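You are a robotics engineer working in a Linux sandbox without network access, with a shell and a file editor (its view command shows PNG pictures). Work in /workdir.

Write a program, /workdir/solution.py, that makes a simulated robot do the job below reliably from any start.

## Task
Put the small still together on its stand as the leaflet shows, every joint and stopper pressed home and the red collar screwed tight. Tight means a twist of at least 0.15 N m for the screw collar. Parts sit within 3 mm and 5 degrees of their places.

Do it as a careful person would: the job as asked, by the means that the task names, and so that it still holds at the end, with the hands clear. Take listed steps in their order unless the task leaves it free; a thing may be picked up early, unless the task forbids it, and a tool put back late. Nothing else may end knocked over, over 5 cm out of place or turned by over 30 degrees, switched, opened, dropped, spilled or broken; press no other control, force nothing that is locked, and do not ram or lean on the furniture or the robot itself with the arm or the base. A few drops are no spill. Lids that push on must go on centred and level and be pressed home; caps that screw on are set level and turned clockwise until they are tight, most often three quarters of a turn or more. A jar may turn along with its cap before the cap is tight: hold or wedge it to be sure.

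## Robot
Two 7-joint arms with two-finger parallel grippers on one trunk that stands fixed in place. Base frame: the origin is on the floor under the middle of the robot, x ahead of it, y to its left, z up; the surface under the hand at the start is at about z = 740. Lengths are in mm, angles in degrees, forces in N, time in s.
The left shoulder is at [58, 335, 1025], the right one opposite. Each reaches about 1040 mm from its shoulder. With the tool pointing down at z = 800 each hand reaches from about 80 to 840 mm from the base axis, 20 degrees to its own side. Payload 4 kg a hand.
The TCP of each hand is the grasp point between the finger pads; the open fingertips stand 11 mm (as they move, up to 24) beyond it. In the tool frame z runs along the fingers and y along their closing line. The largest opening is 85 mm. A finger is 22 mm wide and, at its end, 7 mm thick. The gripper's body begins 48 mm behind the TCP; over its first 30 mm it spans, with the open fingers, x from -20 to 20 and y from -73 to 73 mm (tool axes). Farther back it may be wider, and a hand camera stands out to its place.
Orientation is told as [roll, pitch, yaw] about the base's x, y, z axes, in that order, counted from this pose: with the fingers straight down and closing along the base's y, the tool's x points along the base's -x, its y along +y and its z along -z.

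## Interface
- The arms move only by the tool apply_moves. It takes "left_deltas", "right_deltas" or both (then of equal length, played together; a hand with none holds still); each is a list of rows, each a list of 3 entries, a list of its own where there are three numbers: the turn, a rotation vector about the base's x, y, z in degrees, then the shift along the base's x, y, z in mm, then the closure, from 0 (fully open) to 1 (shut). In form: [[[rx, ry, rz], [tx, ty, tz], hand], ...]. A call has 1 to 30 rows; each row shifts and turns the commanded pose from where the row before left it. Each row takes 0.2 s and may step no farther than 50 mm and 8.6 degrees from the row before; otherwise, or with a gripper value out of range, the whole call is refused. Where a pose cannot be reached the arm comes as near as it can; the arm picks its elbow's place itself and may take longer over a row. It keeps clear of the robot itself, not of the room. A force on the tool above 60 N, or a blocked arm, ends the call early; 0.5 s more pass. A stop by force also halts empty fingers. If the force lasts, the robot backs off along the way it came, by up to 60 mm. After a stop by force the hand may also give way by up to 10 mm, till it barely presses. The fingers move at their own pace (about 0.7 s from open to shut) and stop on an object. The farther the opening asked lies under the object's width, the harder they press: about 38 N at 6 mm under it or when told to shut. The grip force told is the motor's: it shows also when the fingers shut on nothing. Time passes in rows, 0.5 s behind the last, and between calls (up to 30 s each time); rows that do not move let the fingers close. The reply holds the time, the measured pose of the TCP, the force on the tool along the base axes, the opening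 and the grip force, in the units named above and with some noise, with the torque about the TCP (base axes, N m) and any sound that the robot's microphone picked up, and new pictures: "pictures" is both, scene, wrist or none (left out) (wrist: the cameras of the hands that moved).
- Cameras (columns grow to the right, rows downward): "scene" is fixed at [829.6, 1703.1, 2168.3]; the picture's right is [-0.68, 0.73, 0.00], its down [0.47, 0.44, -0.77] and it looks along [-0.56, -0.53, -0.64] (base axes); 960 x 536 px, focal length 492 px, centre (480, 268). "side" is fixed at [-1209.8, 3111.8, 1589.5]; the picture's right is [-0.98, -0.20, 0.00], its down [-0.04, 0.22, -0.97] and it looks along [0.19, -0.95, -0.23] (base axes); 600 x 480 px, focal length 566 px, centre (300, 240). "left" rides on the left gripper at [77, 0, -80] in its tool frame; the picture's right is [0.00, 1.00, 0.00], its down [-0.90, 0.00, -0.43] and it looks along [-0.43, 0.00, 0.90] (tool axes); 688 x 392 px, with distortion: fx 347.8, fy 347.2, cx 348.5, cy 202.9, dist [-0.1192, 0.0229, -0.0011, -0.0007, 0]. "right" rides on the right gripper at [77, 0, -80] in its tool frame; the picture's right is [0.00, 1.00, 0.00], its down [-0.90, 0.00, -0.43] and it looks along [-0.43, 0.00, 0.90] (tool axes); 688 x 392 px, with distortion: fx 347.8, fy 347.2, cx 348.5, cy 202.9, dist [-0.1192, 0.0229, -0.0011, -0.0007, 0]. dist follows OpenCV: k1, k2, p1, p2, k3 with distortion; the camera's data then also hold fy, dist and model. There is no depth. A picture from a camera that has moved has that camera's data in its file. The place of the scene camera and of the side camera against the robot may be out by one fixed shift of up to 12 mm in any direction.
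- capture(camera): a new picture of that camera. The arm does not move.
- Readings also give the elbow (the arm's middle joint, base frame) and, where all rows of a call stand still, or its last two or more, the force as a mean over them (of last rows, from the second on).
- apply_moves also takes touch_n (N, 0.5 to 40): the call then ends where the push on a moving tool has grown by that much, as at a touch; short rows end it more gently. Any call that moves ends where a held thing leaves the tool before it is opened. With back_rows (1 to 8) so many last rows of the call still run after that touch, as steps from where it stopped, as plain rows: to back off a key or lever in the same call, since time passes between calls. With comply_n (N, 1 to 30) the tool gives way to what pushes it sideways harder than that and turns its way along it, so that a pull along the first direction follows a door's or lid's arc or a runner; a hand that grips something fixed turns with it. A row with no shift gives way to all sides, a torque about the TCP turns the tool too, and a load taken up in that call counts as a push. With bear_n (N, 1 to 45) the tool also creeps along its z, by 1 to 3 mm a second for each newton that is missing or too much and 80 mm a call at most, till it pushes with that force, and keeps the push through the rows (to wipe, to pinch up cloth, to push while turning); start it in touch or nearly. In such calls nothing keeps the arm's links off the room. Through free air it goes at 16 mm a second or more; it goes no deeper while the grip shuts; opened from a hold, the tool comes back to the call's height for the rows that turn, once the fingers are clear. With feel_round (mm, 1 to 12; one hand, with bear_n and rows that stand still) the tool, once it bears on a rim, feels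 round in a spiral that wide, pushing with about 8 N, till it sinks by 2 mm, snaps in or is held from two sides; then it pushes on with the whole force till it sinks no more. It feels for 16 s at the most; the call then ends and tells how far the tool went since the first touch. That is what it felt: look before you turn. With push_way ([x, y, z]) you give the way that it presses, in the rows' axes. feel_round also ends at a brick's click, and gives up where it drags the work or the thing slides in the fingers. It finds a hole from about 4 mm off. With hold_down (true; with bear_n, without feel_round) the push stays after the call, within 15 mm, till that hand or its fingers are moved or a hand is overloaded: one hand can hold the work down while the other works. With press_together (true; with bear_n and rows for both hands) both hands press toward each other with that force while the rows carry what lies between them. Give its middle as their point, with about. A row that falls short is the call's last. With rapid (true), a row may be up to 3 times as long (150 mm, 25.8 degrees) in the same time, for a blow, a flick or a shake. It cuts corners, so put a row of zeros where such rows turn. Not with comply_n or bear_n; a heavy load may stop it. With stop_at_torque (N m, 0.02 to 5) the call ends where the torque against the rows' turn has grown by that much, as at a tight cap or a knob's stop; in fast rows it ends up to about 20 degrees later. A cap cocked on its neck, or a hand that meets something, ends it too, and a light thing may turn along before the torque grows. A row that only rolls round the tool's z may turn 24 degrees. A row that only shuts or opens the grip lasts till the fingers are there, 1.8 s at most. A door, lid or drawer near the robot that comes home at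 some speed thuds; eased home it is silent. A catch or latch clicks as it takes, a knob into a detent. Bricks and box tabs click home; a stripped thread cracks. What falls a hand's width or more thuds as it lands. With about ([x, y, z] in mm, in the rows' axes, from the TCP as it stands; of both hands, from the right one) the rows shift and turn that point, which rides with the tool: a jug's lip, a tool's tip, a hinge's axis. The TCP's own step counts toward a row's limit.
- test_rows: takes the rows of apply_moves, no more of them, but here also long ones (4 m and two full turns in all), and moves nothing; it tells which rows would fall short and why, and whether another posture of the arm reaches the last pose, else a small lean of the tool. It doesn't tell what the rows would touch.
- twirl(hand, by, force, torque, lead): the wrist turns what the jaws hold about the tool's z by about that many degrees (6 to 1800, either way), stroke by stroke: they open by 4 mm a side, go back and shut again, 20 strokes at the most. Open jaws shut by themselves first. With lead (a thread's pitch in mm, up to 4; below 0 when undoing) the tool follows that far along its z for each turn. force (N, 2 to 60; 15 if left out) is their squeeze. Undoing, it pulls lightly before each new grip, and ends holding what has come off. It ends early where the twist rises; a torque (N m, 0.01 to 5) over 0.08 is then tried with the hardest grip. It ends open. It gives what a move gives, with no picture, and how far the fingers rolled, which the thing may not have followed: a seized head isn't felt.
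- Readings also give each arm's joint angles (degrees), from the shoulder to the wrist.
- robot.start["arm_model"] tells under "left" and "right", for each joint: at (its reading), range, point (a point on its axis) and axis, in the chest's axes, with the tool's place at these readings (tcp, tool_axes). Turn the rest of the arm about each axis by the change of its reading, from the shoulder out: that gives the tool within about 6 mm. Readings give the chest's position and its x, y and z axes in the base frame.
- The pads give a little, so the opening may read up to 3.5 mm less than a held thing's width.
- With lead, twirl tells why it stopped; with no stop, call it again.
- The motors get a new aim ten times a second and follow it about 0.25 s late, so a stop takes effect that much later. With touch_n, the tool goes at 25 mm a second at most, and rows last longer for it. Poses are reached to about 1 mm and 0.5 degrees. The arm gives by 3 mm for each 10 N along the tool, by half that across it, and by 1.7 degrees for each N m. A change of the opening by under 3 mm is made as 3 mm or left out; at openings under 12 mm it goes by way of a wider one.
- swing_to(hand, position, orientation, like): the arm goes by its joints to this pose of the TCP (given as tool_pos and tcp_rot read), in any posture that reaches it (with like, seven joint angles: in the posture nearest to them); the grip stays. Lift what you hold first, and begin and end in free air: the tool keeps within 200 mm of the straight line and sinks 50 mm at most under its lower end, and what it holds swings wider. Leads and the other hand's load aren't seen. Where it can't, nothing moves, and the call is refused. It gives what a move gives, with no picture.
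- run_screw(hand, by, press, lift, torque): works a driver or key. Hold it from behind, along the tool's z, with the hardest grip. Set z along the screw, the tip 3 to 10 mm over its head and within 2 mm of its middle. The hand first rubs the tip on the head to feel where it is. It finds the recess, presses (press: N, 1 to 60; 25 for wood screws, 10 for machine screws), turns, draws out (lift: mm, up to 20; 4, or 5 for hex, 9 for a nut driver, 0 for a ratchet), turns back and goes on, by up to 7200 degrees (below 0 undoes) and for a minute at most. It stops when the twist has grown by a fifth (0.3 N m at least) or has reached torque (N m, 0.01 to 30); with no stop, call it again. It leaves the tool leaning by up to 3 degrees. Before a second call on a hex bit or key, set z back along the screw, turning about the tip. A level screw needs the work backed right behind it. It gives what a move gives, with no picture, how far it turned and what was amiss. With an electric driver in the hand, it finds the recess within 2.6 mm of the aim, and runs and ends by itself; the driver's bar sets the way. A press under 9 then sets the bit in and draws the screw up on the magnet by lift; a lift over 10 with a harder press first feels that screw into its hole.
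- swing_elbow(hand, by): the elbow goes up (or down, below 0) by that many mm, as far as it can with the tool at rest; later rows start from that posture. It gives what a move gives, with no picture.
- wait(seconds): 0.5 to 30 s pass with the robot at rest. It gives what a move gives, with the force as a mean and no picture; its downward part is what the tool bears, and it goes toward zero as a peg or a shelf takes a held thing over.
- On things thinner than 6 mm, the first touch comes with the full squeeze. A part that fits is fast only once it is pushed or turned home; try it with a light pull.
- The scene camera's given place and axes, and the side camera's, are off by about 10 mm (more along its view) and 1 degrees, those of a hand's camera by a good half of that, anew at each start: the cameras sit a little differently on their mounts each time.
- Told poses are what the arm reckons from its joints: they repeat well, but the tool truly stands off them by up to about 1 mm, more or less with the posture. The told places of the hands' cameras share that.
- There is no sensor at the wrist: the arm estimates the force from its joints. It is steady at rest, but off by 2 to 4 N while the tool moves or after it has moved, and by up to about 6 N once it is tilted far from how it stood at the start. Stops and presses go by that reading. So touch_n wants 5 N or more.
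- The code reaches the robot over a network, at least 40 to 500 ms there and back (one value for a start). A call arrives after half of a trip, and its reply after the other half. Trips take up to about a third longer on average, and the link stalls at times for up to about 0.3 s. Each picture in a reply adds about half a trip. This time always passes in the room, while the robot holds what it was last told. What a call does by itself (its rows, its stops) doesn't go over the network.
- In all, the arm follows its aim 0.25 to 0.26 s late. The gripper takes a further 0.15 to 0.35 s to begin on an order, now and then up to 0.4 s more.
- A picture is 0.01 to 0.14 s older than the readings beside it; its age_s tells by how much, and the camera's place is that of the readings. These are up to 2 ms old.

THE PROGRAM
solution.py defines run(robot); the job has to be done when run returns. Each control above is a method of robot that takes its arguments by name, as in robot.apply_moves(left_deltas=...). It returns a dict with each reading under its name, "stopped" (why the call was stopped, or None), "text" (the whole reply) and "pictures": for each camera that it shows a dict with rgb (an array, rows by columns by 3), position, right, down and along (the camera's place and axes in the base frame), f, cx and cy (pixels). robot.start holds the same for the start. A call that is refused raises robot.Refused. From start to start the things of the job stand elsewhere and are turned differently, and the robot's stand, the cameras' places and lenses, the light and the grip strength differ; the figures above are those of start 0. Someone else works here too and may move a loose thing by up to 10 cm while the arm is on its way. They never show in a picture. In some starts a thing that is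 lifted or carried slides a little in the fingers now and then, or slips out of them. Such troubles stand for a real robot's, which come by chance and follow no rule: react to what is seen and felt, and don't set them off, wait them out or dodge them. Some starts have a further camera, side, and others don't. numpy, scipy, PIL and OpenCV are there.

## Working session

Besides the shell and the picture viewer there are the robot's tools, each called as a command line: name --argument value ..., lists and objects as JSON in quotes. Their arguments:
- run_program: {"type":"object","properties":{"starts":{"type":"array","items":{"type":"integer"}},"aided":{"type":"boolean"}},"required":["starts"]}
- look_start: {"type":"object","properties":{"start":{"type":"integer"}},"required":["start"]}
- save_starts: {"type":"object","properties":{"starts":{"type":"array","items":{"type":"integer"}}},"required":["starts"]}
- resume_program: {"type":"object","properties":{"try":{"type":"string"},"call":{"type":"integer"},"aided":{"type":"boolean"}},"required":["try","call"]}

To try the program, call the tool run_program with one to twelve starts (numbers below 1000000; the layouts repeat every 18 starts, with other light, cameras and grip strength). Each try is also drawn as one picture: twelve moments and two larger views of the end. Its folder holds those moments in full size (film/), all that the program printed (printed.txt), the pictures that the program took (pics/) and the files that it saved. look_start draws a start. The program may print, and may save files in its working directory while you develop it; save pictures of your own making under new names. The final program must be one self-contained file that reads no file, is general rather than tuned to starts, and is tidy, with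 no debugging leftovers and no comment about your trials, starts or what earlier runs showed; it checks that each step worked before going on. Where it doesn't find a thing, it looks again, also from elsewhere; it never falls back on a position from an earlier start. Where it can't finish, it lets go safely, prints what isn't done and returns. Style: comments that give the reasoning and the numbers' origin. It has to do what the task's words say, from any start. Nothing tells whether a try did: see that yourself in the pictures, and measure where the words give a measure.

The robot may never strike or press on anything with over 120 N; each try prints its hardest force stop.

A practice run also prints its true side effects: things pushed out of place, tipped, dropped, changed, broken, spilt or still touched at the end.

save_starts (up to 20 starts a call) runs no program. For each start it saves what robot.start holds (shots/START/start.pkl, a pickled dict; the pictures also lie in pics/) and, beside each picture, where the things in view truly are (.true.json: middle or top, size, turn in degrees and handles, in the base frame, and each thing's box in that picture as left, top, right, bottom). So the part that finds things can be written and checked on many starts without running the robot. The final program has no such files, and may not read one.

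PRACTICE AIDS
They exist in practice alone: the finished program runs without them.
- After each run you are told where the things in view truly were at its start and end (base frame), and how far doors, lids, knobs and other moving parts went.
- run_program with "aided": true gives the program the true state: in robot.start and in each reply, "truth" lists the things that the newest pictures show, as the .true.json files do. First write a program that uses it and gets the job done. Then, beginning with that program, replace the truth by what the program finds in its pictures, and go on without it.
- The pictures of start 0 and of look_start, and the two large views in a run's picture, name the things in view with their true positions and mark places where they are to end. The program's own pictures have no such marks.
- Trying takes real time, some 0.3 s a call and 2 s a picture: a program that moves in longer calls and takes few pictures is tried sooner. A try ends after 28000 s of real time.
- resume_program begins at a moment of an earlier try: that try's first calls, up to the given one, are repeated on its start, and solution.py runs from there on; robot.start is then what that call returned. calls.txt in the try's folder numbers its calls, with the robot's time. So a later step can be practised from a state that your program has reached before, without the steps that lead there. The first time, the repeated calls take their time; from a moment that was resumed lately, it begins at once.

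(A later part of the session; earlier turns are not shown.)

run_program --starts '[108,109,110,111,112,113,114,115,118,121,122,124]' --aided true

```text
start 108: the program ran to its end; ended at 2002 s after 926 calls; force stops 0; side effects: none; picture: runs/023_start108/film.png
truly, at the start (base frame, mm): heating block middle [490.0, 261.0, 760.0], turned -61.0 degrees; boiling flask middle [394.0, 89.0, 781.0], turned -167.0 degrees; copper gauze roll middle [655.0, 357.0, 788.0], turned -90.0 degrees; lagging sleeve middle [445.0, 388.0, 772.0], turned -128.0 degrees; cork mat middle [464.0, -322.0, 744.0], turned 90.0 degrees; cooling block middle [649.0, 62.0, 759.0], turned -50.0 degrees; graduated receiver middle [448.0, -227.0, 774.0], turned -18.0 degrees; sealing bush middle [637.0, -264.0, 773.0], turned -95.0 degrees; stem thermometer middle [629.0, -363.0, 796.0], turned -95.0 degrees; fractionating column middle [607.0, 213.0, 755.0], turned -85.0 degrees; vent adaptor middle [498.0, -10.0, 770.0], turned 8.0 degrees; coil condenser middle [524.0, -450.0, 753.0], turned -36.0 degrees; drying tube middle [757.0, -388.0, 751.0], turned -37.0 degrees; vent plug middle [694.0, -84.0, 749.0], turned -67.0 degrees; still bridge middle [756.0, 270.0, 752.0], turned 11.0 degrees; screw collar middle [633.0, -314.0, 777.0], turned -95.0 degrees
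truly, at the end (base frame, mm): heating block middle [545.0, 73.0, 782.0], turned -62.0 degrees; boiling flask middle [545.0, 72.0, 817.0], turned -166.0 degrees; copper gauze roll middle [546.0, 73.0, 910.0], turned -79.0 degrees; lagging sleeve middle [547.0, 70.0, 897.0], turned -127.0 degrees; cork mat middle [545.0, -48.0, 766.0], turned 90.0 degrees; cooling block middle [545.0, -47.0, 789.0], turned -47.0 degrees; graduated receiver middle [545.0, -48.0, 818.0], turned -18.0 degrees; stem thermometer middle [546.0, 71.0, 1055.0], turned -124.0 degrees; fractionating column middle [545.0, 72.0, 913.0], turned 75.0 degrees; vent adaptor middle [546.0, -69.0, 861.0], turned -89.0 degrees; coil condenser middle [552.0, -48.0, 926.0], turned -88.0 degrees; drying tube middle [546.0, -93.0, 907.0], turned -91.0 degrees; vent plug middle [546.0, -94.0, 943.0], turned -101.0 degrees; still bridge middle [545.0, 11.0, 1000.0], turned -90.0 degrees; screw collar middle [545.0, 71.0, 1041.0], turned -163.0 degrees; joint stopper middle [545.0, -49.0, 1017.0], turned 155.0 degrees
The still is built.
cpu 148 calls 925 fitted 17

start 109: the program ran to its end; ended at 1257 s after 671 calls; force stops 0; side effects: none; picture: runs/023_start109/film.png
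truly, at the start (base frame, mm): heating block middle [613.0, 579.0, 760.0], turned -149.0 degrees; boiling flask middle [479.0, 345.0, 781.0], turned 82.0 degrees; copper gauze roll middle [681.0, 293.0, 788.0], turned -92.0 degrees; lagging sleeve middle [465.0, 196.0, 772.0], turned -40.0 degrees; cork mat middle [520.0, -166.0, 744.0], turned -37.0 degrees; cooling block middle [505.0, -28.0, 759.0], turned 15.0 degrees; graduated receiver middle [703.0, -63.0, 774.0], turned -144.0 degrees; sealing bush middle [629.0, -226.0, 773.0], turned -92.0 degrees; stem thermometer middle [626.0, -326.0, 796.0], turned -92.0 degrees; fractionating column middle [805.0, 400.0, 755.0], turned -77.0 degrees; vent adaptor middle [756.0, -171.0, 751.0], turned -137.0 degrees; coil condenser middle [658.0, -455.0, 753.0], turned -118.0 degrees; drying tube middle [526.0, -371.0, 751.0], turned 16.0 degrees; vent plug middle [533.0, -189.0, 757.0], turned -109.0 degrees; still bridge middle [465.0, 497.0, 752.0], turned 16.0 degrees; screw collar middle [627.0, -276.0, 777.0], turned -92.0 degrees
truly, at the end (base frame, mm): heating block middle [595.0, 122.0, 782.0], turned -150.0 degrees; boiling flask middle [595.0, 122.0, 817.0], turned 81.0 degrees; copper gauze roll middle [595.0, 124.0, 910.0], turned -86.0 degrees; lagging sleeve middle [596.0, 121.0, 897.0], turned -42.0 degrees; cork mat middle [595.0, 2.0, 766.0], turned -36.0 degrees; cooling block middle [595.0, 3.0, 789.0], turned 19.0 degrees; graduated receiver middle [595.0, 3.0, 818.0], turned -130.0 degrees; stem thermometer middle [626.0, -326.0, 796.0], turned -92.0 degrees; fractionating column middle [595.0, 122.0, 913.0], turned 90.0 degrees; vent adaptor middle [595.0, -19.0, 861.0], turned -91.0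 degrees; coil condenser middle [602.0, 2.0, 926.0], turned -90.0 degrees; drying tube middle [595.0, -43.0, 907.0], turned -109.0 degrees; vent plug middle [377.0, 95.0, 749.0], turned -150.0 degrees; still bridge middle [596.0, 62.0, 1001.0], turned -90.0 degrees; screw collar middle [627.0, -276.0, 777.0], turned -92.0 degrees; joint stopper middle [518.0, 86.0, 751.0], turned 169.0 degrees
Stopped: no hand can get over that part of the still. Not done: bridge, plug, bush, stopper, collar, thermometer, setting the still true.
cpu 151 calls 671 fitted 12

start 110: the program ran to its end; ended at 2474 s after 1036 calls; force stops 0; side effects: none; picture: runs/023_start110/film.png
truly, at the start (base frame, mm): heating block middle [354.0, 195.0, 760.0], turned 7.0 degrees; boiling flask middle [722.0, 237.0, 781.0], turned -114.0 degrees; copper gauze roll middle [626.0, 313.0, 788.0], turned -85.0 degrees; lagging sleeve middle [492.0, 445.0, 772.0], turned 140.0 degrees; cork mat middle [415.0, -121.0, 744.0], turned 146.0 degrees; cooling block middle [439.0, -2.0, 759.0], turned 50.0 degrees; graduated receiver middle [834.0, -290.0, 774.0], turned 176.0 degrees; sealing bush middle [632.0, -274.0, 773.0], turned -93.0 degrees; stem thermometer middle [627.0, -374.0, 796.0], turned -93.0 degrees; fractionating column middle [542.0, 324.0, 755.0], turned 81.0 degrees; vent adaptor middle [652.0, -74.0, 751.0], turned 145.0 degrees; coil condenser middle [386.0, -281.0, 753.0], turned -104.0 degrees; drying tube middle [561.0, -390.0, 751.0], turned -71.0 degrees; vent plug middle [612.0, 30.0, 749.0], turned -18.0 degrees; still bridge middle [332.0, 314.0, 752.0], turned -169.0 degrees; screw collar middle [629.0, -324.0, 777.0], turned -93.0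 degrees
truly, at the end (base frame, mm): heating block middle [545.0, 72.0, 782.0], turned 0.0 degrees; boiling flask middle [545.0, 71.0, 817.0], turned -115.0 degrees; lagging sleeve middle [545.0, 70.0, 897.0], turned 139.0 degrees; cork mat middle [545.0, -48.0, 766.0], turned 147.0 degrees; cooling block middle [545.0, -48.0, 789.0], turned 56.0 degrees; graduated receiver middle [546.0, -48.0, 818.0], turned -77.0 degrees; stem thermometer middle [545.0, 71.0, 1055.0], turned -139.0 degrees; fractionating column middle [545.0, 71.0, 913.0], turned -135.0 degrees; vent adaptor middle [546.0, -69.0, 861.0], turned -89.0 degrees; coil condenser middle [553.0, -49.0, 926.0], turned -89.0 degrees; drying tube middle [547.0, -94.0, 907.0], turned -77.0 degrees; vent plug middle [547.0, -94.0, 943.0], turned -141.0 degrees; still bridge middle [545.0, 11.0, 1000.0], turned -90.0 degrees; screw collar middle [545.0, 70.0, 1041.0], turned -161.0 degrees; joint stopper middle [546.0, -49.0, 1018.0], turned 68.0 degrees
The still is built.
cpu 158 calls 1035 fitted 17

start 111: the program ran to its end; ended at 2195 s after 1096 calls; force stops 0; side effects: none; picture: runs/023_start111/film.png
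truly, at the start (base frame, mm): heating block middle [458.0, 127.0, 760.0], turned 80.0 degrees; boiling flask middle [488.0, 244.0, 781.0], turned 95.0 degrees; copper gauze roll middle [655.0, 257.0, 788.0], turned -90.0 degrees; lagging sleeve middle [583.0, 105.0, 772.0], turned -85.0 degrees; cork mat middle [782.0, -580.0, 744.0], turned 11.0 degrees; cooling block middle [449.0, -508.0, 759.0], turned -69.0 degrees; graduated receiver middle [573.0, -423.0, 774.0], turned -127.0 degrees; sealing bush middle [650.0, -376.0, 773.0], turned -94.0 degrees; stem thermometer middle [643.0, -476.0, 796.0], turned -94.0 degrees; fractionating column middle [712.0, 420.0, 755.0], turned -23.0 degrees; vent adaptor middle [618.0, -578.0, 751.0], turned 65.0 degrees; coil condenser middle [384.0, -161.0, 753.0], turned 100.0 degrees; drying tube middle [614.0, -155.0, 751.0], turned -112.0 degrees; vent plug middle [581.0, -329.0, 749.0], turned -66.0 degrees; still bridge middle [802.0, 232.0, 752.0], turned -107.0 degrees; screw collar middle [646.0, -426.0, 777.0], turned -94.0 degrees
truly, at the end (base frame, mm): heating block middle [545.0, -27.0, 782.0], turned 80.0 degrees; boiling flask middle [545.0, -28.0, 817.0], turned 94.0 degrees; copper gauze roll middle [544.0, -28.0, 910.0], turned -73.0 degrees; lagging sleeve middle [545.0, -30.0, 897.0], turned -90.0 degrees; cork mat middle [545.0, -148.0, 766.0], turned 16.0 degrees; cooling block middle [545.0, -148.0, 789.0], turned -62.0 degrees; graduated receiver middle [545.0, -148.0, 818.0], turned -32.0 degrees; stem thermometer middle [544.0, -30.0, 1055.0], turned -95.0 degrees; fractionating column middle [545.0, -29.0, 913.0], turned 106.0 degrees; vent adaptor middle [545.0, -170.0, 861.0], turned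 -89.0 degrees; coil condenser middle [552.0, -149.0, 926.0], turned -91.0 degrees; drying tube middle [546.0, -194.0, 907.0], turned -112.0 degrees; vent plug middle [546.0, -194.0, 943.0], turned -97.0 degrees; still bridge middle [545.0, -90.0, 1000.0], turned -90.0 degrees; screw collar middle [545.0, -30.0, 1041.0], turned 151.0 degrees; joint stopper middle [545.0, -150.0, 1017.0], turned 107.0 degrees
The still is built.
cpu 160 calls 1096 fitted 17

start 112: the program ran to its end; ended at 2203 s after 1060 calls; force stops 0; side effects: none; picture: runs/023_start112/film.png
truly, at the start (base frame, mm): heating block middle [387.0, 31.0, 760.0], turned -122.0 degrees; boiling flask middle [465.0, 537.0, 781.0], turned -180.0 degrees; copper gauze roll middle [677.0, 380.0, 788.0], turned -92.0 degrees; lagging sleeve middle [678.0, 571.0, 772.0], turned 132.0 degrees; cork mat middle [486.0, -349.0, 744.0], turned 73.0 degrees; cooling block middle [695.0, 11.0, 759.0], turned 13.0 degrees; graduated receiver middle [687.0, -419.0, 774.0], turned -130.0 degrees; sealing bush middle [627.0, -206.0, 773.0], turned -92.0 degrees; stem thermometer middle [624.0, -306.0, 796.0], turned -92.0 degrees; fractionating column middle [526.0, 460.0, 755.0], turned -177.0 degrees; vent adaptor middle [668.0, 119.0, 751.0], turned -137.0 degrees; coil condenser middle [733.0, -194.0, 794.0], turned 133.0 degrees; drying tube middle [531.0, -216.0, 751.0], turned 4.0 degrees; vent plug middle [617.0, 41.0, 749.0], turned 137.0 degrees; still bridge middle [409.0, 164.0, 752.0], turned 167.0 degrees; screw collar middle [625.0, -256.0, 777.0], turned -92.0 degrees
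truly, at the end (base frame, mm): heating block middle [545.0, 122.0, 782.0], turned -123.0 degrees; boiling flask middle [545.0, 122.0, 817.0], turned 178.0 degrees; copper gauze roll middle [545.0, 122.0, 910.0], turned -78.0 degrees; lagging sleeve middle [546.0, 121.0, 897.0], turned 131.0 degrees; cork mat middle [545.0, 3.0, 766.0], turned 74.0 degrees; cooling block middle [545.0, 3.0, 789.0], turned 16.0 degrees; graduated receiver middle [544.0, 3.0, 818.0], turned 1.0 degrees; stem thermometer middle [545.0, 120.0, 1055.0], turned -93.0 degrees; fractionating column middle [545.0, 121.0, 913.0], turned 88.0 degrees; vent adaptor middle [543.0, -19.0, 861.0], turned -92.0 degrees; coil condenser middle [551.0, 1.0, 926.0], turned -93.0 degrees; drying tube middle [542.0, -43.0, 907.0], turned -93.0 degrees; vent plug middle [542.0, -44.0, 943.0], turned -101.0 degrees; still bridge middle [544.0, 60.0, 1000.0], turned -91.0 degrees; screw collar middle [545.0, 120.0, 1041.0], turned -177.0 degrees; joint stopper middle [543.0, 0.0, 1017.0], turned -175.0 degrees
The still is built.
cpu 184 calls 1057 fitted 17

start 113: the program ran to its end; ended at 2170 s after 1042 calls; force stops 0; side effects: none; picture: runs/023_start113/film.png
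truly, at the start (base frame, mm): heating block middle [499.0, 104.0, 760.0], turned 22.0 degrees; boiling flask middle [594.0, 300.0, 781.0], turned -49.0 degrees; copper gauze roll middle [678.0, 458.0, 788.0], turned -84.0 degrees; lagging sleeve middle [509.0, 448.0, 772.0], turned 71.0 degrees; cork mat middle [491.0, -172.0, 744.0], turned -115.0 degrees; cooling block middle [480.0, -41.0, 759.0], turned 12.0 degrees; graduated receiver middle [582.0, -369.0, 774.0], turned -57.0 degrees; sealing bush middle [698.0, -226.0, 773.0], turned -87.0 degrees; stem thermometer middle [704.0, -326.0, 796.0], turned -87.0 degrees; fractionating column middle [734.0, 160.0, 755.0], turned -107.0 degrees; vent adaptor middle [870.0, -282.0, 751.0], turned 94.0 degrees; coil condenser middle [620.0, -96.0, 754.0], turned 121.0 degrees; drying tube middle [704.0, -429.0, 751.0], turned 106.0 degrees; vent plug middle [642.0, -379.0, 749.0], turned -109.0 degrees; still bridge middle [655.0, 166.0, 777.0], turned -89.0 degrees; screw collar middle [701.0, -276.0, 777.0], turned -87.0 degrees
truly, at the end (base frame, mm): heating block middle [595.0, 122.0, 782.0], turned 25.0 degrees; boiling flask middle [595.0, 122.0, 817.0], turned -49.0 degrees; copper gauze roll middle [596.0, 122.0, 910.0], turned -80.0 degrees; lagging sleeve middle [596.0, 120.0, 897.0], turned 72.0 degrees; cork mat middle [594.0, 2.0, 766.0], turned -117.0 degrees; cooling block middle [595.0, 2.0, 789.0], turned 9.0 degrees; graduated receiver middle [595.0, 2.0, 818.0], turned 16.0 degrees; stem thermometer middle [595.0, 120.0, 1055.0], turned -86.0 degrees; fractionating column middle [595.0, 121.0, 913.0], turned 89.0 degrees; vent adaptor middle [594.0, -19.0, 861.0], turned -91.0 degrees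; coil condenser middle [602.0, 1.0, 926.0], turned -92.0 degrees; drying tube middle [593.0, -44.0, 907.0], turned -108.0 degrees; vent plug middle [593.0, -44.0, 943.0], turned -112.0 degrees; still bridge middle [595.0, 60.0, 1000.0], turned -90.0 degrees; screw collar middle [595.0, 120.0, 1041.0], turned -111.0 degrees; joint stopper middle [595.0, 0.0, 1017.0], turned -114.0 degrees
The still is built.
cpu 149 calls 1041 fitted 17

start 114: the program ran to its end; ended at 2466 s after 1027 calls; force stops 0; side effects: none; picture: runs/023_start114/film.png
truly, at the start (base frame, mm): heating block middle [435.0, 56.0, 760.0], turned -132.0 degrees; boiling flask middle [513.0, 307.0, 781.0], turned 18.0 degrees; copper gauze roll middle [700.0, 372.0, 788.0], turned -80.0 degrees; lagging sleeve middle [806.0, 398.0, 772.0], turned 159.0 degrees; cork mat middle [519.0, -190.0, 744.0], turned 59.0 degrees; cooling block middle [433.0, -52.0, 759.0], turned -12.0 degrees; graduated receiver middle [478.0, -416.0, 774.0], turned 100.0 degrees; sealing bush middle [681.0, -199.0, 773.0], turned -84.0 degrees; stem thermometer middle [691.0, -298.0, 796.0], turned -84.0 degrees; fractionating column middle [649.0, 220.0, 755.0], turned -57.0 degrees; vent adaptor middle [633.0, -439.0, 751.0], turned -138.0 degrees; coil condenser middle [462.0, -274.0, 753.0], turned 143.0 degrees; drying tube middle [460.0, -176.0, 751.0], turned 39.0 degrees; vent plug middle [659.0, 3.0, 749.0], turned -165.0 degrees; still bridge middle [430.0, 189.0, 752.0], turned 148.0 degrees; screw collar middle [686.0, -248.0, 777.0], turned -84.0 degrees
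truly, at the end (base frame, mm): heating block middle [595.0, 122.0, 782.0], turned -131.0 degrees; boiling flask middle [595.0, 122.0, 817.0], turned 21.0 degrees; lagging sleeve middle [596.0, 122.0, 897.0], turned 158.0 degrees; cork mat middle [595.0, 2.0, 766.0], turned 60.0 degrees; cooling block middle [595.0, 2.0, 789.0], turned -8.0 degrees; graduated receiver middle [596.0, 2.0, 818.0], turned 174.0 degrees; stem thermometer middle [595.0, 119.0, 1055.0], turned -84.0 degrees; fractionating column middle [595.0, 121.0, 913.0], turned 104.0 degrees; vent adaptor middle [596.0, -20.0, 861.0], turned -89.0 degrees; coil condenser middle [603.0, 2.0, 926.0], turned -88.0 degrees; drying tube middle [596.0, -44.0, 907.0], turned -104.0 degrees; vent plug middle [596.0, -44.0, 943.0], turned 61.0 degrees; still bridge middle [595.0, 60.0, 1000.0], turned -90.0 degrees; screw collar middle [595.0, 120.0, 1041.0], turned -137.0 degrees; joint stopper middle [595.0, 0.0, 1017.0], turned -162.0 degrees
The still is built.
cpu 154 calls 1021 fitted 17

start 115: the program ran to its end; ended at 2104 s after 1005 calls; force stops 0; side effects: none; picture: runs/023_start115/film.png
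truly, at the start (base frame, mm): heating block middle [739.0, 146.0, 760.0], turned 57.0 degrees; boiling flask middle [568.0, 511.0, 781.0], turned 12.0 degrees; copper gauze roll middle [747.0, 431.0, 788.0], turned -98.0 degrees; lagging sleeve middle [517.0, 146.0, 772.0], turned -7.0 degrees; cork mat middle [412.0, -215.0, 744.0], turned 58.0 degrees; cooling block middle [439.0, -378.0, 759.0], turned -12.0 degrees; graduated receiver middle [582.0, -161.0, 774.0], turned 36.0 degrees; sealing bush middle [672.0, -249.0, 773.0], turned -93.0 degrees; stem thermometer middle [667.0, -348.0, 796.0], turned -93.0 degrees; fractionating column middle [597.0, 350.0, 755.0], turned -138.0 degrees; vent adaptor middle [513.0, -79.0, 751.0], turned 85.0 degrees; coil condenser middle [881.0, -243.0, 753.0], turned -124.0 degrees; drying tube middle [499.0, -349.0, 751.0], turned 45.0 degrees; vent plug middle [512.0, -11.0, 749.0], turned -19.0 degrees; still bridge middle [727.0, -3.0, 752.0], turned -105.0 degrees; screw collar middle [669.0, -298.0, 777.0], turned -93.0 degrees
truly, at the end (base frame, mm): heating block middle [595.0, 122.0, 782.0], turned 57.0 degrees; boiling flask middle [595.0, 122.0, 817.0], turned 12.0 degrees; lagging sleeve middle [596.0, 121.0, 897.0], turned -8.0 degrees; cork mat middle [595.0, 2.0, 766.0], turned 58.0 degrees; cooling block middle [595.0, 2.0, 789.0], turned -9.0 degrees; graduated receiver middle [595.0, 1.0, 818.0], turned 126.0 degrees; stem thermometer middle [595.0, 121.0, 1055.0], turned -94.0 degrees; fractionating column middle [595.0, 122.0, 913.0], turned 90.0 degrees; vent adaptor middle [595.0, -20.0, 861.0], turned -91.0 degrees; coil condenser middle [602.0, 1.0, 926.0], turned -91.0 degrees; drying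 tube middle [594.0, -44.0, 907.0], turned -106.0 degrees; vent plug middle [594.0, -44.0, 943.0], turned -96.0 degrees; still bridge middle [595.0, 61.0, 1000.0], turned -90.0 degrees; screw collar middle [595.0, 120.0, 1041.0], turned -98.0 degrees; joint stopper middle [595.0, 0.0, 1017.0], turned -90.0 degrees
The still is built.
cpu 166 calls 1003 fitted 17

start 118: the program ran to its end; ended at 1174 s after 574 calls; force stops 0; side effects: none; picture: runs/023_start118/film.png
truly, at the start (base frame, mm): heating block middle [438.0, 26.0, 760.0], turned -103.0 degrees; boiling flask middle [663.0, -51.0, 781.0], turned -174.0 degrees; copper gauze roll middle [716.0, 336.0, 788.0], turned -93.0 degrees; lagging sleeve middle [439.0, 120.0, 772.0], turned 65.0 degrees; cork mat middle [803.0, -362.0, 744.0], turned 35.0 degrees; cooling block middle [395.0, -92.0, 759.0], turned -163.0 degrees; graduated receiver middle [460.0, -487.0, 774.0], turned 169.0 degrees; sealing bush middle [589.0, -279.0, 773.0], turned -82.0 degrees; stem thermometer middle [603.0, -378.0, 796.0], turned -82.0 degrees; fractionating column middle [670.0, 477.0, 755.0], turned -167.0 degrees; vent adaptor middle [742.0, -245.0, 760.0], turned 76.0 degrees; coil condenser middle [421.0, -209.0, 753.0], turned 97.0 degrees; drying tube middle [476.0, -437.0, 751.0], turned -5.0 degrees; vent plug middle [675.0, -477.0, 749.0], turned 74.0 degrees; still bridge middle [625.0, 165.0, 752.0], turned -41.0 degrees; screw collar middle [596.0, -329.0, 777.0], turned -82.0 degrees
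truly, at the end (base frame, mm): heating block middle [545.0, 73.0, 782.0], turned -103.0 degrees; boiling flask middle [545.0, 73.0, 817.0], turned -173.0 degrees; copper gauze roll middle [716.0, 336.0, 788.0], turned -93.0 degrees; lagging sleeve middle [439.0, 120.0, 772.0], turned 65.0 degrees; cooling block middle [545.0, -48.0, 789.0], turned -163.0 degrees; graduated receiver middle [578.0, -196.0, 781.0], turned 55.0 degrees; stem thermometer middle [603.0, -378.0, 796.0], turned -82.0 degrees; fractionating column middle [545.0, 73.0, 913.0], turned 61.0 degrees; vent adaptor middle [742.0, -245.0, 760.0], turned 76.0 degrees; coil condenser middle [421.0, -209.0, 753.0], turned 97.0 degrees; drying tube middle [476.0, -437.0, 751.0], turned -5.0 degrees; vent plug middle [675.0, -477.0, 749.0], turned 74.0 degrees; still bridge middle [625.0, 165.0, 752.0], turned -41.0 degrees; screw collar middle [596.0, -329.0, 777.0], turned -82.0 degrees
Stopped: the receiver didn't stay in its place. Not done: receiver, gauze, adaptor, sleeve, condenser, drying tube, bridge, plug, bush, stopper, collar, thermometer, setting the still true.
cpu 188 calls 574 fitted 5

start 121: the program ran to its end; ended at 2491 s after 1032 calls; force stops 0; side effects: none; picture: runs/023_start121/film.png
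truly, at the start (base frame, mm): heating block middle [746.0, 248.0, 760.0], turned -111.0 degrees; boiling flask middle [419.0, 6.0, 781.0], turned 52.0 degrees; copper gauze roll middle [655.0, 257.0, 788.0], turned -90.0 degrees; lagging sleeve middle [602.0, 408.0, 772.0], turned 143.0 degrees; cork mat middle [524.0, -432.0, 744.0], turned 90.0 degrees; cooling block middle [499.0, -549.0, 759.0], turned -51.0 degrees; graduated receiver middle [440.0, -288.0, 774.0], turned 107.0 degrees; sealing bush middle [625.0, -383.0, 773.0], turned -90.0 degrees; stem thermometer middle [625.0, -483.0, 796.0], turned -90.0 degrees; fractionating column middle [699.0, 14.0, 755.0], turned -136.0 degrees; vent adaptor middle [611.0, -573.0, 751.0], turned 6.0 degrees; coil condenser middle [609.0, -202.0, 794.0], turned -24.0 degrees; drying tube middle [756.0, -331.0, 751.0], turned 80.0 degrees; vent plug middle [642.0, -85.0, 749.0], turned 36.0 degrees; still bridge middle [483.0, 361.0, 752.0], turned 73.0 degrees; screw collar middle [625.0, -433.0, 777.0], turned -90.0 degrees
truly, at the end (base frame, mm): heating block middle [545.0, -27.0, 782.0], turned -111.0 degrees; boiling flask middle [545.0, -28.0, 817.0], turned 52.0 degrees; lagging sleeve middle [545.0, -30.0, 897.0], turned 145.0 degrees; cork mat middle [545.0, -148.0, 766.0], turned 90.0 degrees; cooling block middle [545.0, -148.0, 789.0], turned -50.0 degrees; graduated receiver middle [545.0, -148.0, 818.0], turned -160.0 degrees; stem thermometer middle [546.0, -31.0, 1055.0], turned -104.0 degrees; fractionating column middle [545.0, -29.0, 913.0], turned 61.0 degrees; vent adaptor middle [545.0, -170.0, 861.0], turned -90.0 degrees; coil condenser middle [552.0, -149.0, 926.0], turned -88.0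 degrees; drying tube middle [545.0, -194.0, 907.0], turned -90.0 degrees; vent plug middle [545.0, -195.0, 943.0], turned -90.0 degrees; still bridge middle [545.0, -90.0, 1000.0], turned -90.0 degrees; screw collar middle [545.0, -30.0, 1041.0], turned -152.0 degrees; joint stopper middle [545.0, -150.0, 1017.0], turned 172.0 degrees
The still is built.
cpu 166 calls 1031 fitted 17

start 122: the program ran to its end; ended at 2452 s after 1041 calls; force stops 0; side effects: none; picture: runs/023_start122/film.png
truly, at the start (base frame, mm): heating block middle [508.0, 126.0, 760.0], turned 119.0 degrees; boiling flask middle [413.0, 256.0, 781.0], turned -100.0 degrees; copper gauze roll middle [655.0, 257.0, 788.0], turned -90.0 degrees; lagging sleeve middle [845.0, 177.0, 772.0], turned -141.0 degrees; cork mat middle [763.0, -379.0, 744.0], turned -1.0 degrees; cooling block middle [374.0, -337.0, 759.0], turned 136.0 degrees; graduated receiver middle [503.0, -535.0, 774.0], turned 107.0 degrees; sealing bush middle [610.0, -342.0, 773.0], turned -85.0 degrees; stem thermometer middle [619.0, -441.0, 796.0], turned -85.0 degrees; fractionating column middle [708.0, 264.0, 755.0], turned 84.0 degrees; vent adaptor middle [663.0, -15.0, 751.0], turned 97.0 degrees; coil condenser middle [437.0, -177.0, 753.0], turned 48.0 degrees; drying tube middle [568.0, -311.0, 751.0], turned -74.0 degrees; vent plug middle [669.0, -113.0, 749.0], turned -132.0 degrees; still bridge middle [594.0, 383.0, 752.0], turned -121.0 degrees; screw collar middle [615.0, -391.0, 777.0], turned -85.0 degrees
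truly, at the end (base frame, mm): heating block middle [545.0, -28.0, 782.0], turned 119.0 degrees; boiling flask middle [544.0, -28.0, 817.0], turned -98.0 degrees; lagging sleeve middle [544.0, -29.0, 897.0], turned -157.0 degrees; cork mat middle [545.0, -148.0, 766.0], turned 0.0 degrees; cooling block middle [545.0, -147.0, 789.0], turned 139.0 degrees; graduated receiver middle [545.0, -147.0, 818.0], turned -148.0 degrees; stem thermometer middle [545.0, -30.0, 1055.0], turned -98.0 degrees; fractionating column middle [544.0, -29.0, 913.0], turned 105.0 degrees; vent adaptor middle [544.0, -169.0, 861.0], turned -91.0 degrees; coil condenser middle [552.0, -148.0, 926.0], turned -91.0 degrees; drying tube middle [544.0, -193.0, 907.0], turned -123.0 degrees; vent plug middle [544.0, -193.0, 943.0], turned -101.0 degrees; still bridge middle [545.0, -90.0, 1000.0], turned -90.0 degrees; screw collar middle [544.0, -30.0, 1041.0], turned -149.0 degrees; joint stopper middle [545.0, -150.0, 1017.0], turned 158.0 degrees
The still is built.
cpu 177 calls 1041 fitted 17

start 124: the program ran to its end; ended at 2698 s after 1044 calls; force stops 0; side effects: none; picture: runs/023_start124/film.png
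truly, at the start (base frame, mm): heating block middle [383.0, 205.0, 760.0], turned -155.0 degrees; boiling flask middle [593.0, 389.0, 781.0], turned 95.0 degrees; copper gauze roll middle [735.0, 477.0, 788.0], turned -82.0 degrees; lagging sleeve middle [501.0, 237.0, 772.0], turned -28.0 degrees; cork mat middle [370.0, -82.0, 744.0], turned -179.0 degrees; cooling block middle [707.0, 44.0, 759.0], turned -111.0 degrees; graduated receiver middle [460.0, 62.0, 774.0], turned -171.0 degrees; sealing bush middle [670.0, -221.0, 773.0], turned -90.0 degrees; fractionating column middle [657.0, 263.0, 755.0], turned 114.0 degrees; vent adaptor middle [532.0, -282.0, 751.0], turned 127.0 degrees; coil condenser middle [803.0, -130.0, 765.0], turned 13.0 degrees; drying tube middle [809.0, -189.0, 751.0], turned -97.0 degrees; vent plug middle [663.0, -380.0, 749.0], turned 163.0 degrees; still bridge middle [717.0, 165.0, 752.0], turned 54.0 degrees; screw collar middle [671.0, -271.0, 777.0], turned -90.0 degrees; joint stopper middle [522.0, -136.0, 751.0], turned 88.0 degrees
truly, at the end (base frame, mm): heating block middle [595.0, 173.0, 782.0], turned -155.0 degrees; boiling flask middle [595.0, 172.0, 817.0], turned 94.0 degrees; copper gauze roll middle [594.0, 172.0, 910.0], turned -64.0 degrees; lagging sleeve middle [595.0, 170.0, 897.0], turned -27.0 degrees; cork mat middle [595.0, 52.0, 766.0], turned -178.0 degrees; cooling block middle [595.0, 52.0, 789.0], turned -104.0 degrees; graduated receiver middle [595.0, 52.0, 818.0], turned -81.0 degrees; stem thermometer middle [595.0, 169.0, 1055.0], turned -30.0 degrees; fractionating column middle [595.0, 171.0, 913.0], turned -119.0 degrees; vent adaptor middle [596.0, 30.0, 861.0], turned -88.0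 degrees; coil condenser middle [603.0, 51.0, 926.0], turned -88.0 degrees; drying tube middle [597.0, 6.0, 907.0], turned -108.0 degrees; vent plug middle [597.0, 5.0, 943.0], turned -111.0 degrees; still bridge middle [595.0, 110.0, 1000.0], turned -90.0 degrees; screw collar middle [595.0, 170.0, 1041.0], turned -92.0 degrees; joint stopper middle [595.0, 50.0, 1017.0], turned 147.0 degrees
The still is built.
cpu 252 calls 1042 fitted 17
```

```bash
cd /workdir; echo 109; sed -n '/^[0-9]* bridge /,$p' runs/023_start109/say.txt | cut -c1-230 | head -60; echo 118; sed -n '/^[0-9]* receiver /,$p' runs/023_start118/say.txt | cut -c1-230 | head -120
```

```text
109
571 bridge left False 6.63 [378.1 300 740.4] 0.00 tilts 45.00 45.08 @1062
575  seen 0.28 [[-1.1 0.8 -0.1]] err[-0.7 -0.2 0.1] t90
588 inspect ['bridge'] bridge [465 495 752] t89 err[-0.3 -1.8 0.2] t90 missing [] @1102
588 !! the bridge isn't where it was @1102
588 bridge left False 6.63 [378.1 300 740.4] 0.00 tilts 45.00 45.08 @1102
592  seen 0.59 [[-0.5 1.9 -3.6]] err[-0.8 0.1 -3.4] t90
594  seen 0.67 [[-0.1 0 -0.8]] err[-0.9 0.1 -4.2] t90
596  grip 24.20 24.60 [0 1.5 8 ]
611  held 0.46 [0.4 -0.3 3.2 -0.1 -3.7 0.4] 0.47 [0.8 -0.4 3.1 -0.1 -3.6 0.3]
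611  -> 0.43 err[-0.5 1 -1.4] t4
613  low -1.68 [-3.3 2.4 2.8]
616 bridge left True 0.57 [595.1 1.8 959.5] 90.00 tilts 6.69 3.69 @1168
623  seen 0.52 [[1.5 0.2 -0.5]] err[0.5 -0.8 -0.3] t3
625  seen 0.49 [[-0.4 0 -1.1]] err[0.1 -0.7 -0.9] t3
627  grip 13.30 12.00 [-3.7 -0.2 -0.6]
638  tower 0.39 -90.42 0.78 err[-0.3 -1 -1.6] t1
638  mouth 0.52 [0.2 0.4 -0.2]
638  mouth 0.66 [0.2 -0.3 0.2]
638  held 0.40 [-0.2 0 -0.3 -0.5 -1.2 -0.2] 0.41 [-0.3 0.2 -0.4 -0.6 -1.3 -0.1]
638  -> 0.44 err[0 -1.1 -0.4] t0
644  low -0.17 [-0.9 1.9 0.7]
648  low 12.02 [-2 1.4 -0.1]
649  low 1.72 [-1.5 0.2 3.7]
658  press -0.3:7 -0.7:10 -1.0:13 -2.0:16 -2.1:19 -2.2:22 -2.1:25 -0.7:4 -0.4:2 [-1.8 -0.4]
661  after 0.53 [0.2 -2.6 -1.5] 0.55 err[-0.7 -2.6 -3.5] t0
661  over left inf 0.00 0.38
661 !! no hand can get over that part of the still @1241
662  after 0.53 [0 -2.3 -1.3] 0.54 err[-0.8 -2.4 -3.4] t0
662  over left inf 0.00 0.64
662 !! no hand can get over that part of the still @1241
663  after 0.53 [0.9 -2 -1.1] 0.84 err[-0.7 -2 -3.2] t0
663  over left inf 0.00 0.72
663 !! no hand can get over that part of the still @1241
664  after 0.53 [0.1 -2.4 -1.4] 0.52 err[-0.7 -2.4 -3.5] t0
664  over left inf 0.00 0.51
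664 !! no hand can get over that part of the still @1241
665  after 0.54 [0.1 -2.4 -1.4] 0.61 err[-0.7 -2.4 -3.5] t0
665  over left inf 0.00 0.34
665 !! no hand can get over that part of the still @1241
666  after 0.52 [0.1 -2.2 -1.3] 0.46 err[-0.7 -2.3 -3.3] t0
666  over left inf 0.00 0.76
666 !! no hand can get over that part of the still @1241
666 Traceback (most recent call last): File "solution.py", line 2361, in run job.do(step) ~~~~~~^^^^^^ File "solution.py", line 2320, in do raise troubles[-1] if troubles else Trouble(f"the {step.name} couldn't be fitted") File "s
118
237 receiver right True 1.22 [545 -46.1 784 ] 45.00 tilts 0.00 0.00 @441
243  seen 0.67 [[0.3 0.8 1.9]] err[0.7 1.5 1.9] t0
245  seen 0.64 [[0 -0.3 1.5]] err[0.7 1.2 1.5] t0
247  grip 23.90 24.60 [1.6 2 -1.7]
249  note stopped (right hand): the held thing left the tool; the commanded pose is now the measured one
249 !! the receiver slipped out of the fingers @469
297 inspect ['receiver'] receiver [784 -259 756] t90 err[206.4 -63.1 -25.1] t91 missing [] @568
297 take_stock [] receiver [784 -259 756] t90 err[206.4 -63.1 -25.1] t91 missing [] @568
297 receiver right False 6.05 [343 -30.6 755.9] -60.00 tilts 15.00 14.97 @568
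301  seen 0.05 [[0.1 -0.4 0 ]] err[206.5 -63.5 -25.2] t91
311 inspect ['receiver'] receiver gone missing ['receiver'] @597
311 !! the receiver isn't where it was @597
357 inspect ['receiver'] receiver [781 -225 769] t117 err[202.5 -29 -12.2] t91 missing [] @694
357 take_stock [] receiver [781 -225 769] t117 err[202.5 -29 -12.2] t91 missing [] @694
357 receiver right False 6.39 [343 -30.6 755.9] -60.00 tilts 27.41 1.22 @694
361  seen 0.00 [[0 0 0]] err[202.5 -29 -12.2] t91
370 inspect ['receiver'] receiver gone missing ['receiver'] @725
370 !! the receiver isn't where it was @725
418 inspect ['receiver'] receiver [777 -255 779] t127 err[199.2 -58.7 -2.3] t91 missing [] @827
418 take_stock [] receiver [777 -255 779] t127 err[199.2 -58.7 -2.3] t91 missing [] @827
418 receiver right False 5.67 [343 -30.6 755.9] -60.00 tilts 22.54 15.38 @827
421  seen 0.02 [[-2.3 2.7 0.2]] err[196.9 -56 -2.1] t91
432 inspect ['receiver'] receiver gone missing ['receiver'] @866
432 !! the receiver isn't where it was @866
478 inspect ['receiver'] receiver [774 -258 779] t123 err[195.9 -61.7 -1.8] t91 missing [] @964
478 take_stock [] receiver [774 -258 779] t123 err[195.9 -61.7 -1.8] t91 missing [] @964
478 receiver right False 6.15 [343 -30.6 755.9] -60.00 tilts 18.41 15.53 @964
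483  seen 0.00 [[-0.1 0.1 0 ]] err[195.8 -61.6 -1.8] t91
493 inspect ['receiver'] receiver gone missing ['receiver'] @1002
493 !! the receiver isn't where it was @1002
540 inspect ['receiver'] receiver gone missing ['receiver'] @1103
540 take_stock []  missing ['receiver'] @1103
540 !! the receiver wasn't found @1103
541  after 0.00 [0 0 0] 0.00 err[-33 149.9 37 ] t91
551  after 0.08 [0.1 1 -0.7] 0.58 err[-33.2 150.8 36.3] t91 0.20 13.01 err[-27.3 151.3 41.1] t91
551  over right 1.29 0.00 20.00
561  low -8.75 [0.7 0.9 -0.1]
564  press -3.3:-0 -6.2:0 -7.0:-1 [-1.8 1.6]
564  pressed on -15.75
573 inspect ['receiver'] receiver [381 -226 781] t139 err[-196.5 -30 0.5] t91 missing [] @1169
573 !! the receiver didn't stay in its place @1169
573 Traceback (most recent call last): File "solution.py", line 2361, in run job.do(step) ~~~~~~^^^^^^ File "solution.py", line 2320, in do raise troubles[-1] if troubles else Trouble(f"the {step.name} couldn't be fitted") File "s
```

```bash
cd /workdir; grep -H '!!' runs/023_*/say.txt | grep -v "start109\|start118" | cut -c10-160
```

```text
start110/say.txt:75 !! the heating block isn't where it was @191
start110/say.txt:548 !! the drying tube isn't where it was @1245
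start111/say.txt:439 !! the sleeve slipped out of the fingers @847
start111/say.txt:497 !! the fingers didn't get hold of the sleeve @971
start112/say.txt:193 !! the cooling block isn't where it was @401
start113/say.txt:179 !! the cooling block slipped out of the fingers @349
start113/say.txt:436 !! the adaptor isn't where it was @854
start113/say.txt:561 !! the condenser isn't where it was @1099
start114/say.txt:583 !! the right arm was stopped (right hand): the arm was blocked (hand on something outside); the commanded pose is now the measured
start114/say.txt:706 !! the plug isn't where it was @1621
start115/say.txt:570 !! the bridge isn't where it was @1114
start115/say.txt:680 !! the bush isn't where it was @1311
start122/say.txt:472 !! the condenser isn't where it was @1046
start124/say.txt:200 !! the cooling block isn't where it was @519
start124/say.txt:517 !! the condenser isn't where it was @1279
start124/say.txt:746 !! the bush isn't where it was @1816
```

```bash
cd /workdir; cat tools/crop.py; ls runs/023_start118/v02[5-9]* runs/023_start118/v03[01]*; python tools/crop.py 023_start118 680,-230,770 170 297:15 -o
```

```text
"crop.py run x,y,z half call[:n] ... [-o]: enlarged crops round a point"
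import sys;sys.path.insert(0,'/workdir/tools')
from common import *
p=np.array([[float(v) for v in sys.argv[2].split(',')]]);half=float(sys.argv[3])
a=[x for x in sys.argv[4:] if x[0]!='-'];V=views_of(sys.argv[1],*[tuple(map(int,x.split(':'))) if ':' in x else int(x) for x in a]);ims=[]
for v in V:
    it=[(PARTS[n],T) for n,T in v.d['places'].items() if n in PARTS]+[(PARTS[h],T@g) for T,q,gap,h,g in v.d['arms'] if h]
    k=4;im=overlay(v,it if '-o' in sys.argv else [],k)
    uv=v.project(np.concatenate([p,p+[0,0,10]]));uv=uv[0] if isinstance(uv,tuple) else uv
    d=np.linalg.norm(v.camera[:3,3]-p[0]);s=400/(2*half*347/d*k);u=(uv[0,:2]+0.5)*k-0.5;up=uv[1,:2]-uv[0,:2]
    M=cv2.getRotationMatrix2D((float(u[0]),float(u[1])),float(np.degrees(np.arctan2(up[0],-up[1]))),s);M[:,2]+=200-u
    ims.append(cv2.warpAffine(im,M,(400,400),flags=cv2.INTER_CUBIC))
montage(ims,'/workdir/tmp/m.png',min(4,len(ims)))
runs/023_start118/v0254.pkl
runs/023_start118/v0258.pkl
runs/023_start118/v0260.pkl
runs/023_start118/v0262.pkl
runs/023_start118/v0264.pkl
runs/023_start118/v0268.pkl
runs/023_start118/v0274.pkl
runs/023_start118/v0277.pkl
runs/023_start118/v0279.pkl
runs/023_start118/v0281.pkl
runs/023_start118/v0283.pkl
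runs/023_start118/v0287.pkl
runs/023_start118/v0292.pkl
runs/023_start118/v0295.pkl
runs/023_start118/v0297.pkl
runs/023_start118/v0301.pkl
runs/023_start118/v0306.pkl
runs/023_start118/v0309.pkl
runs/023_start118/v0311.pkl
runs/023_start118/v0317.pkl
```

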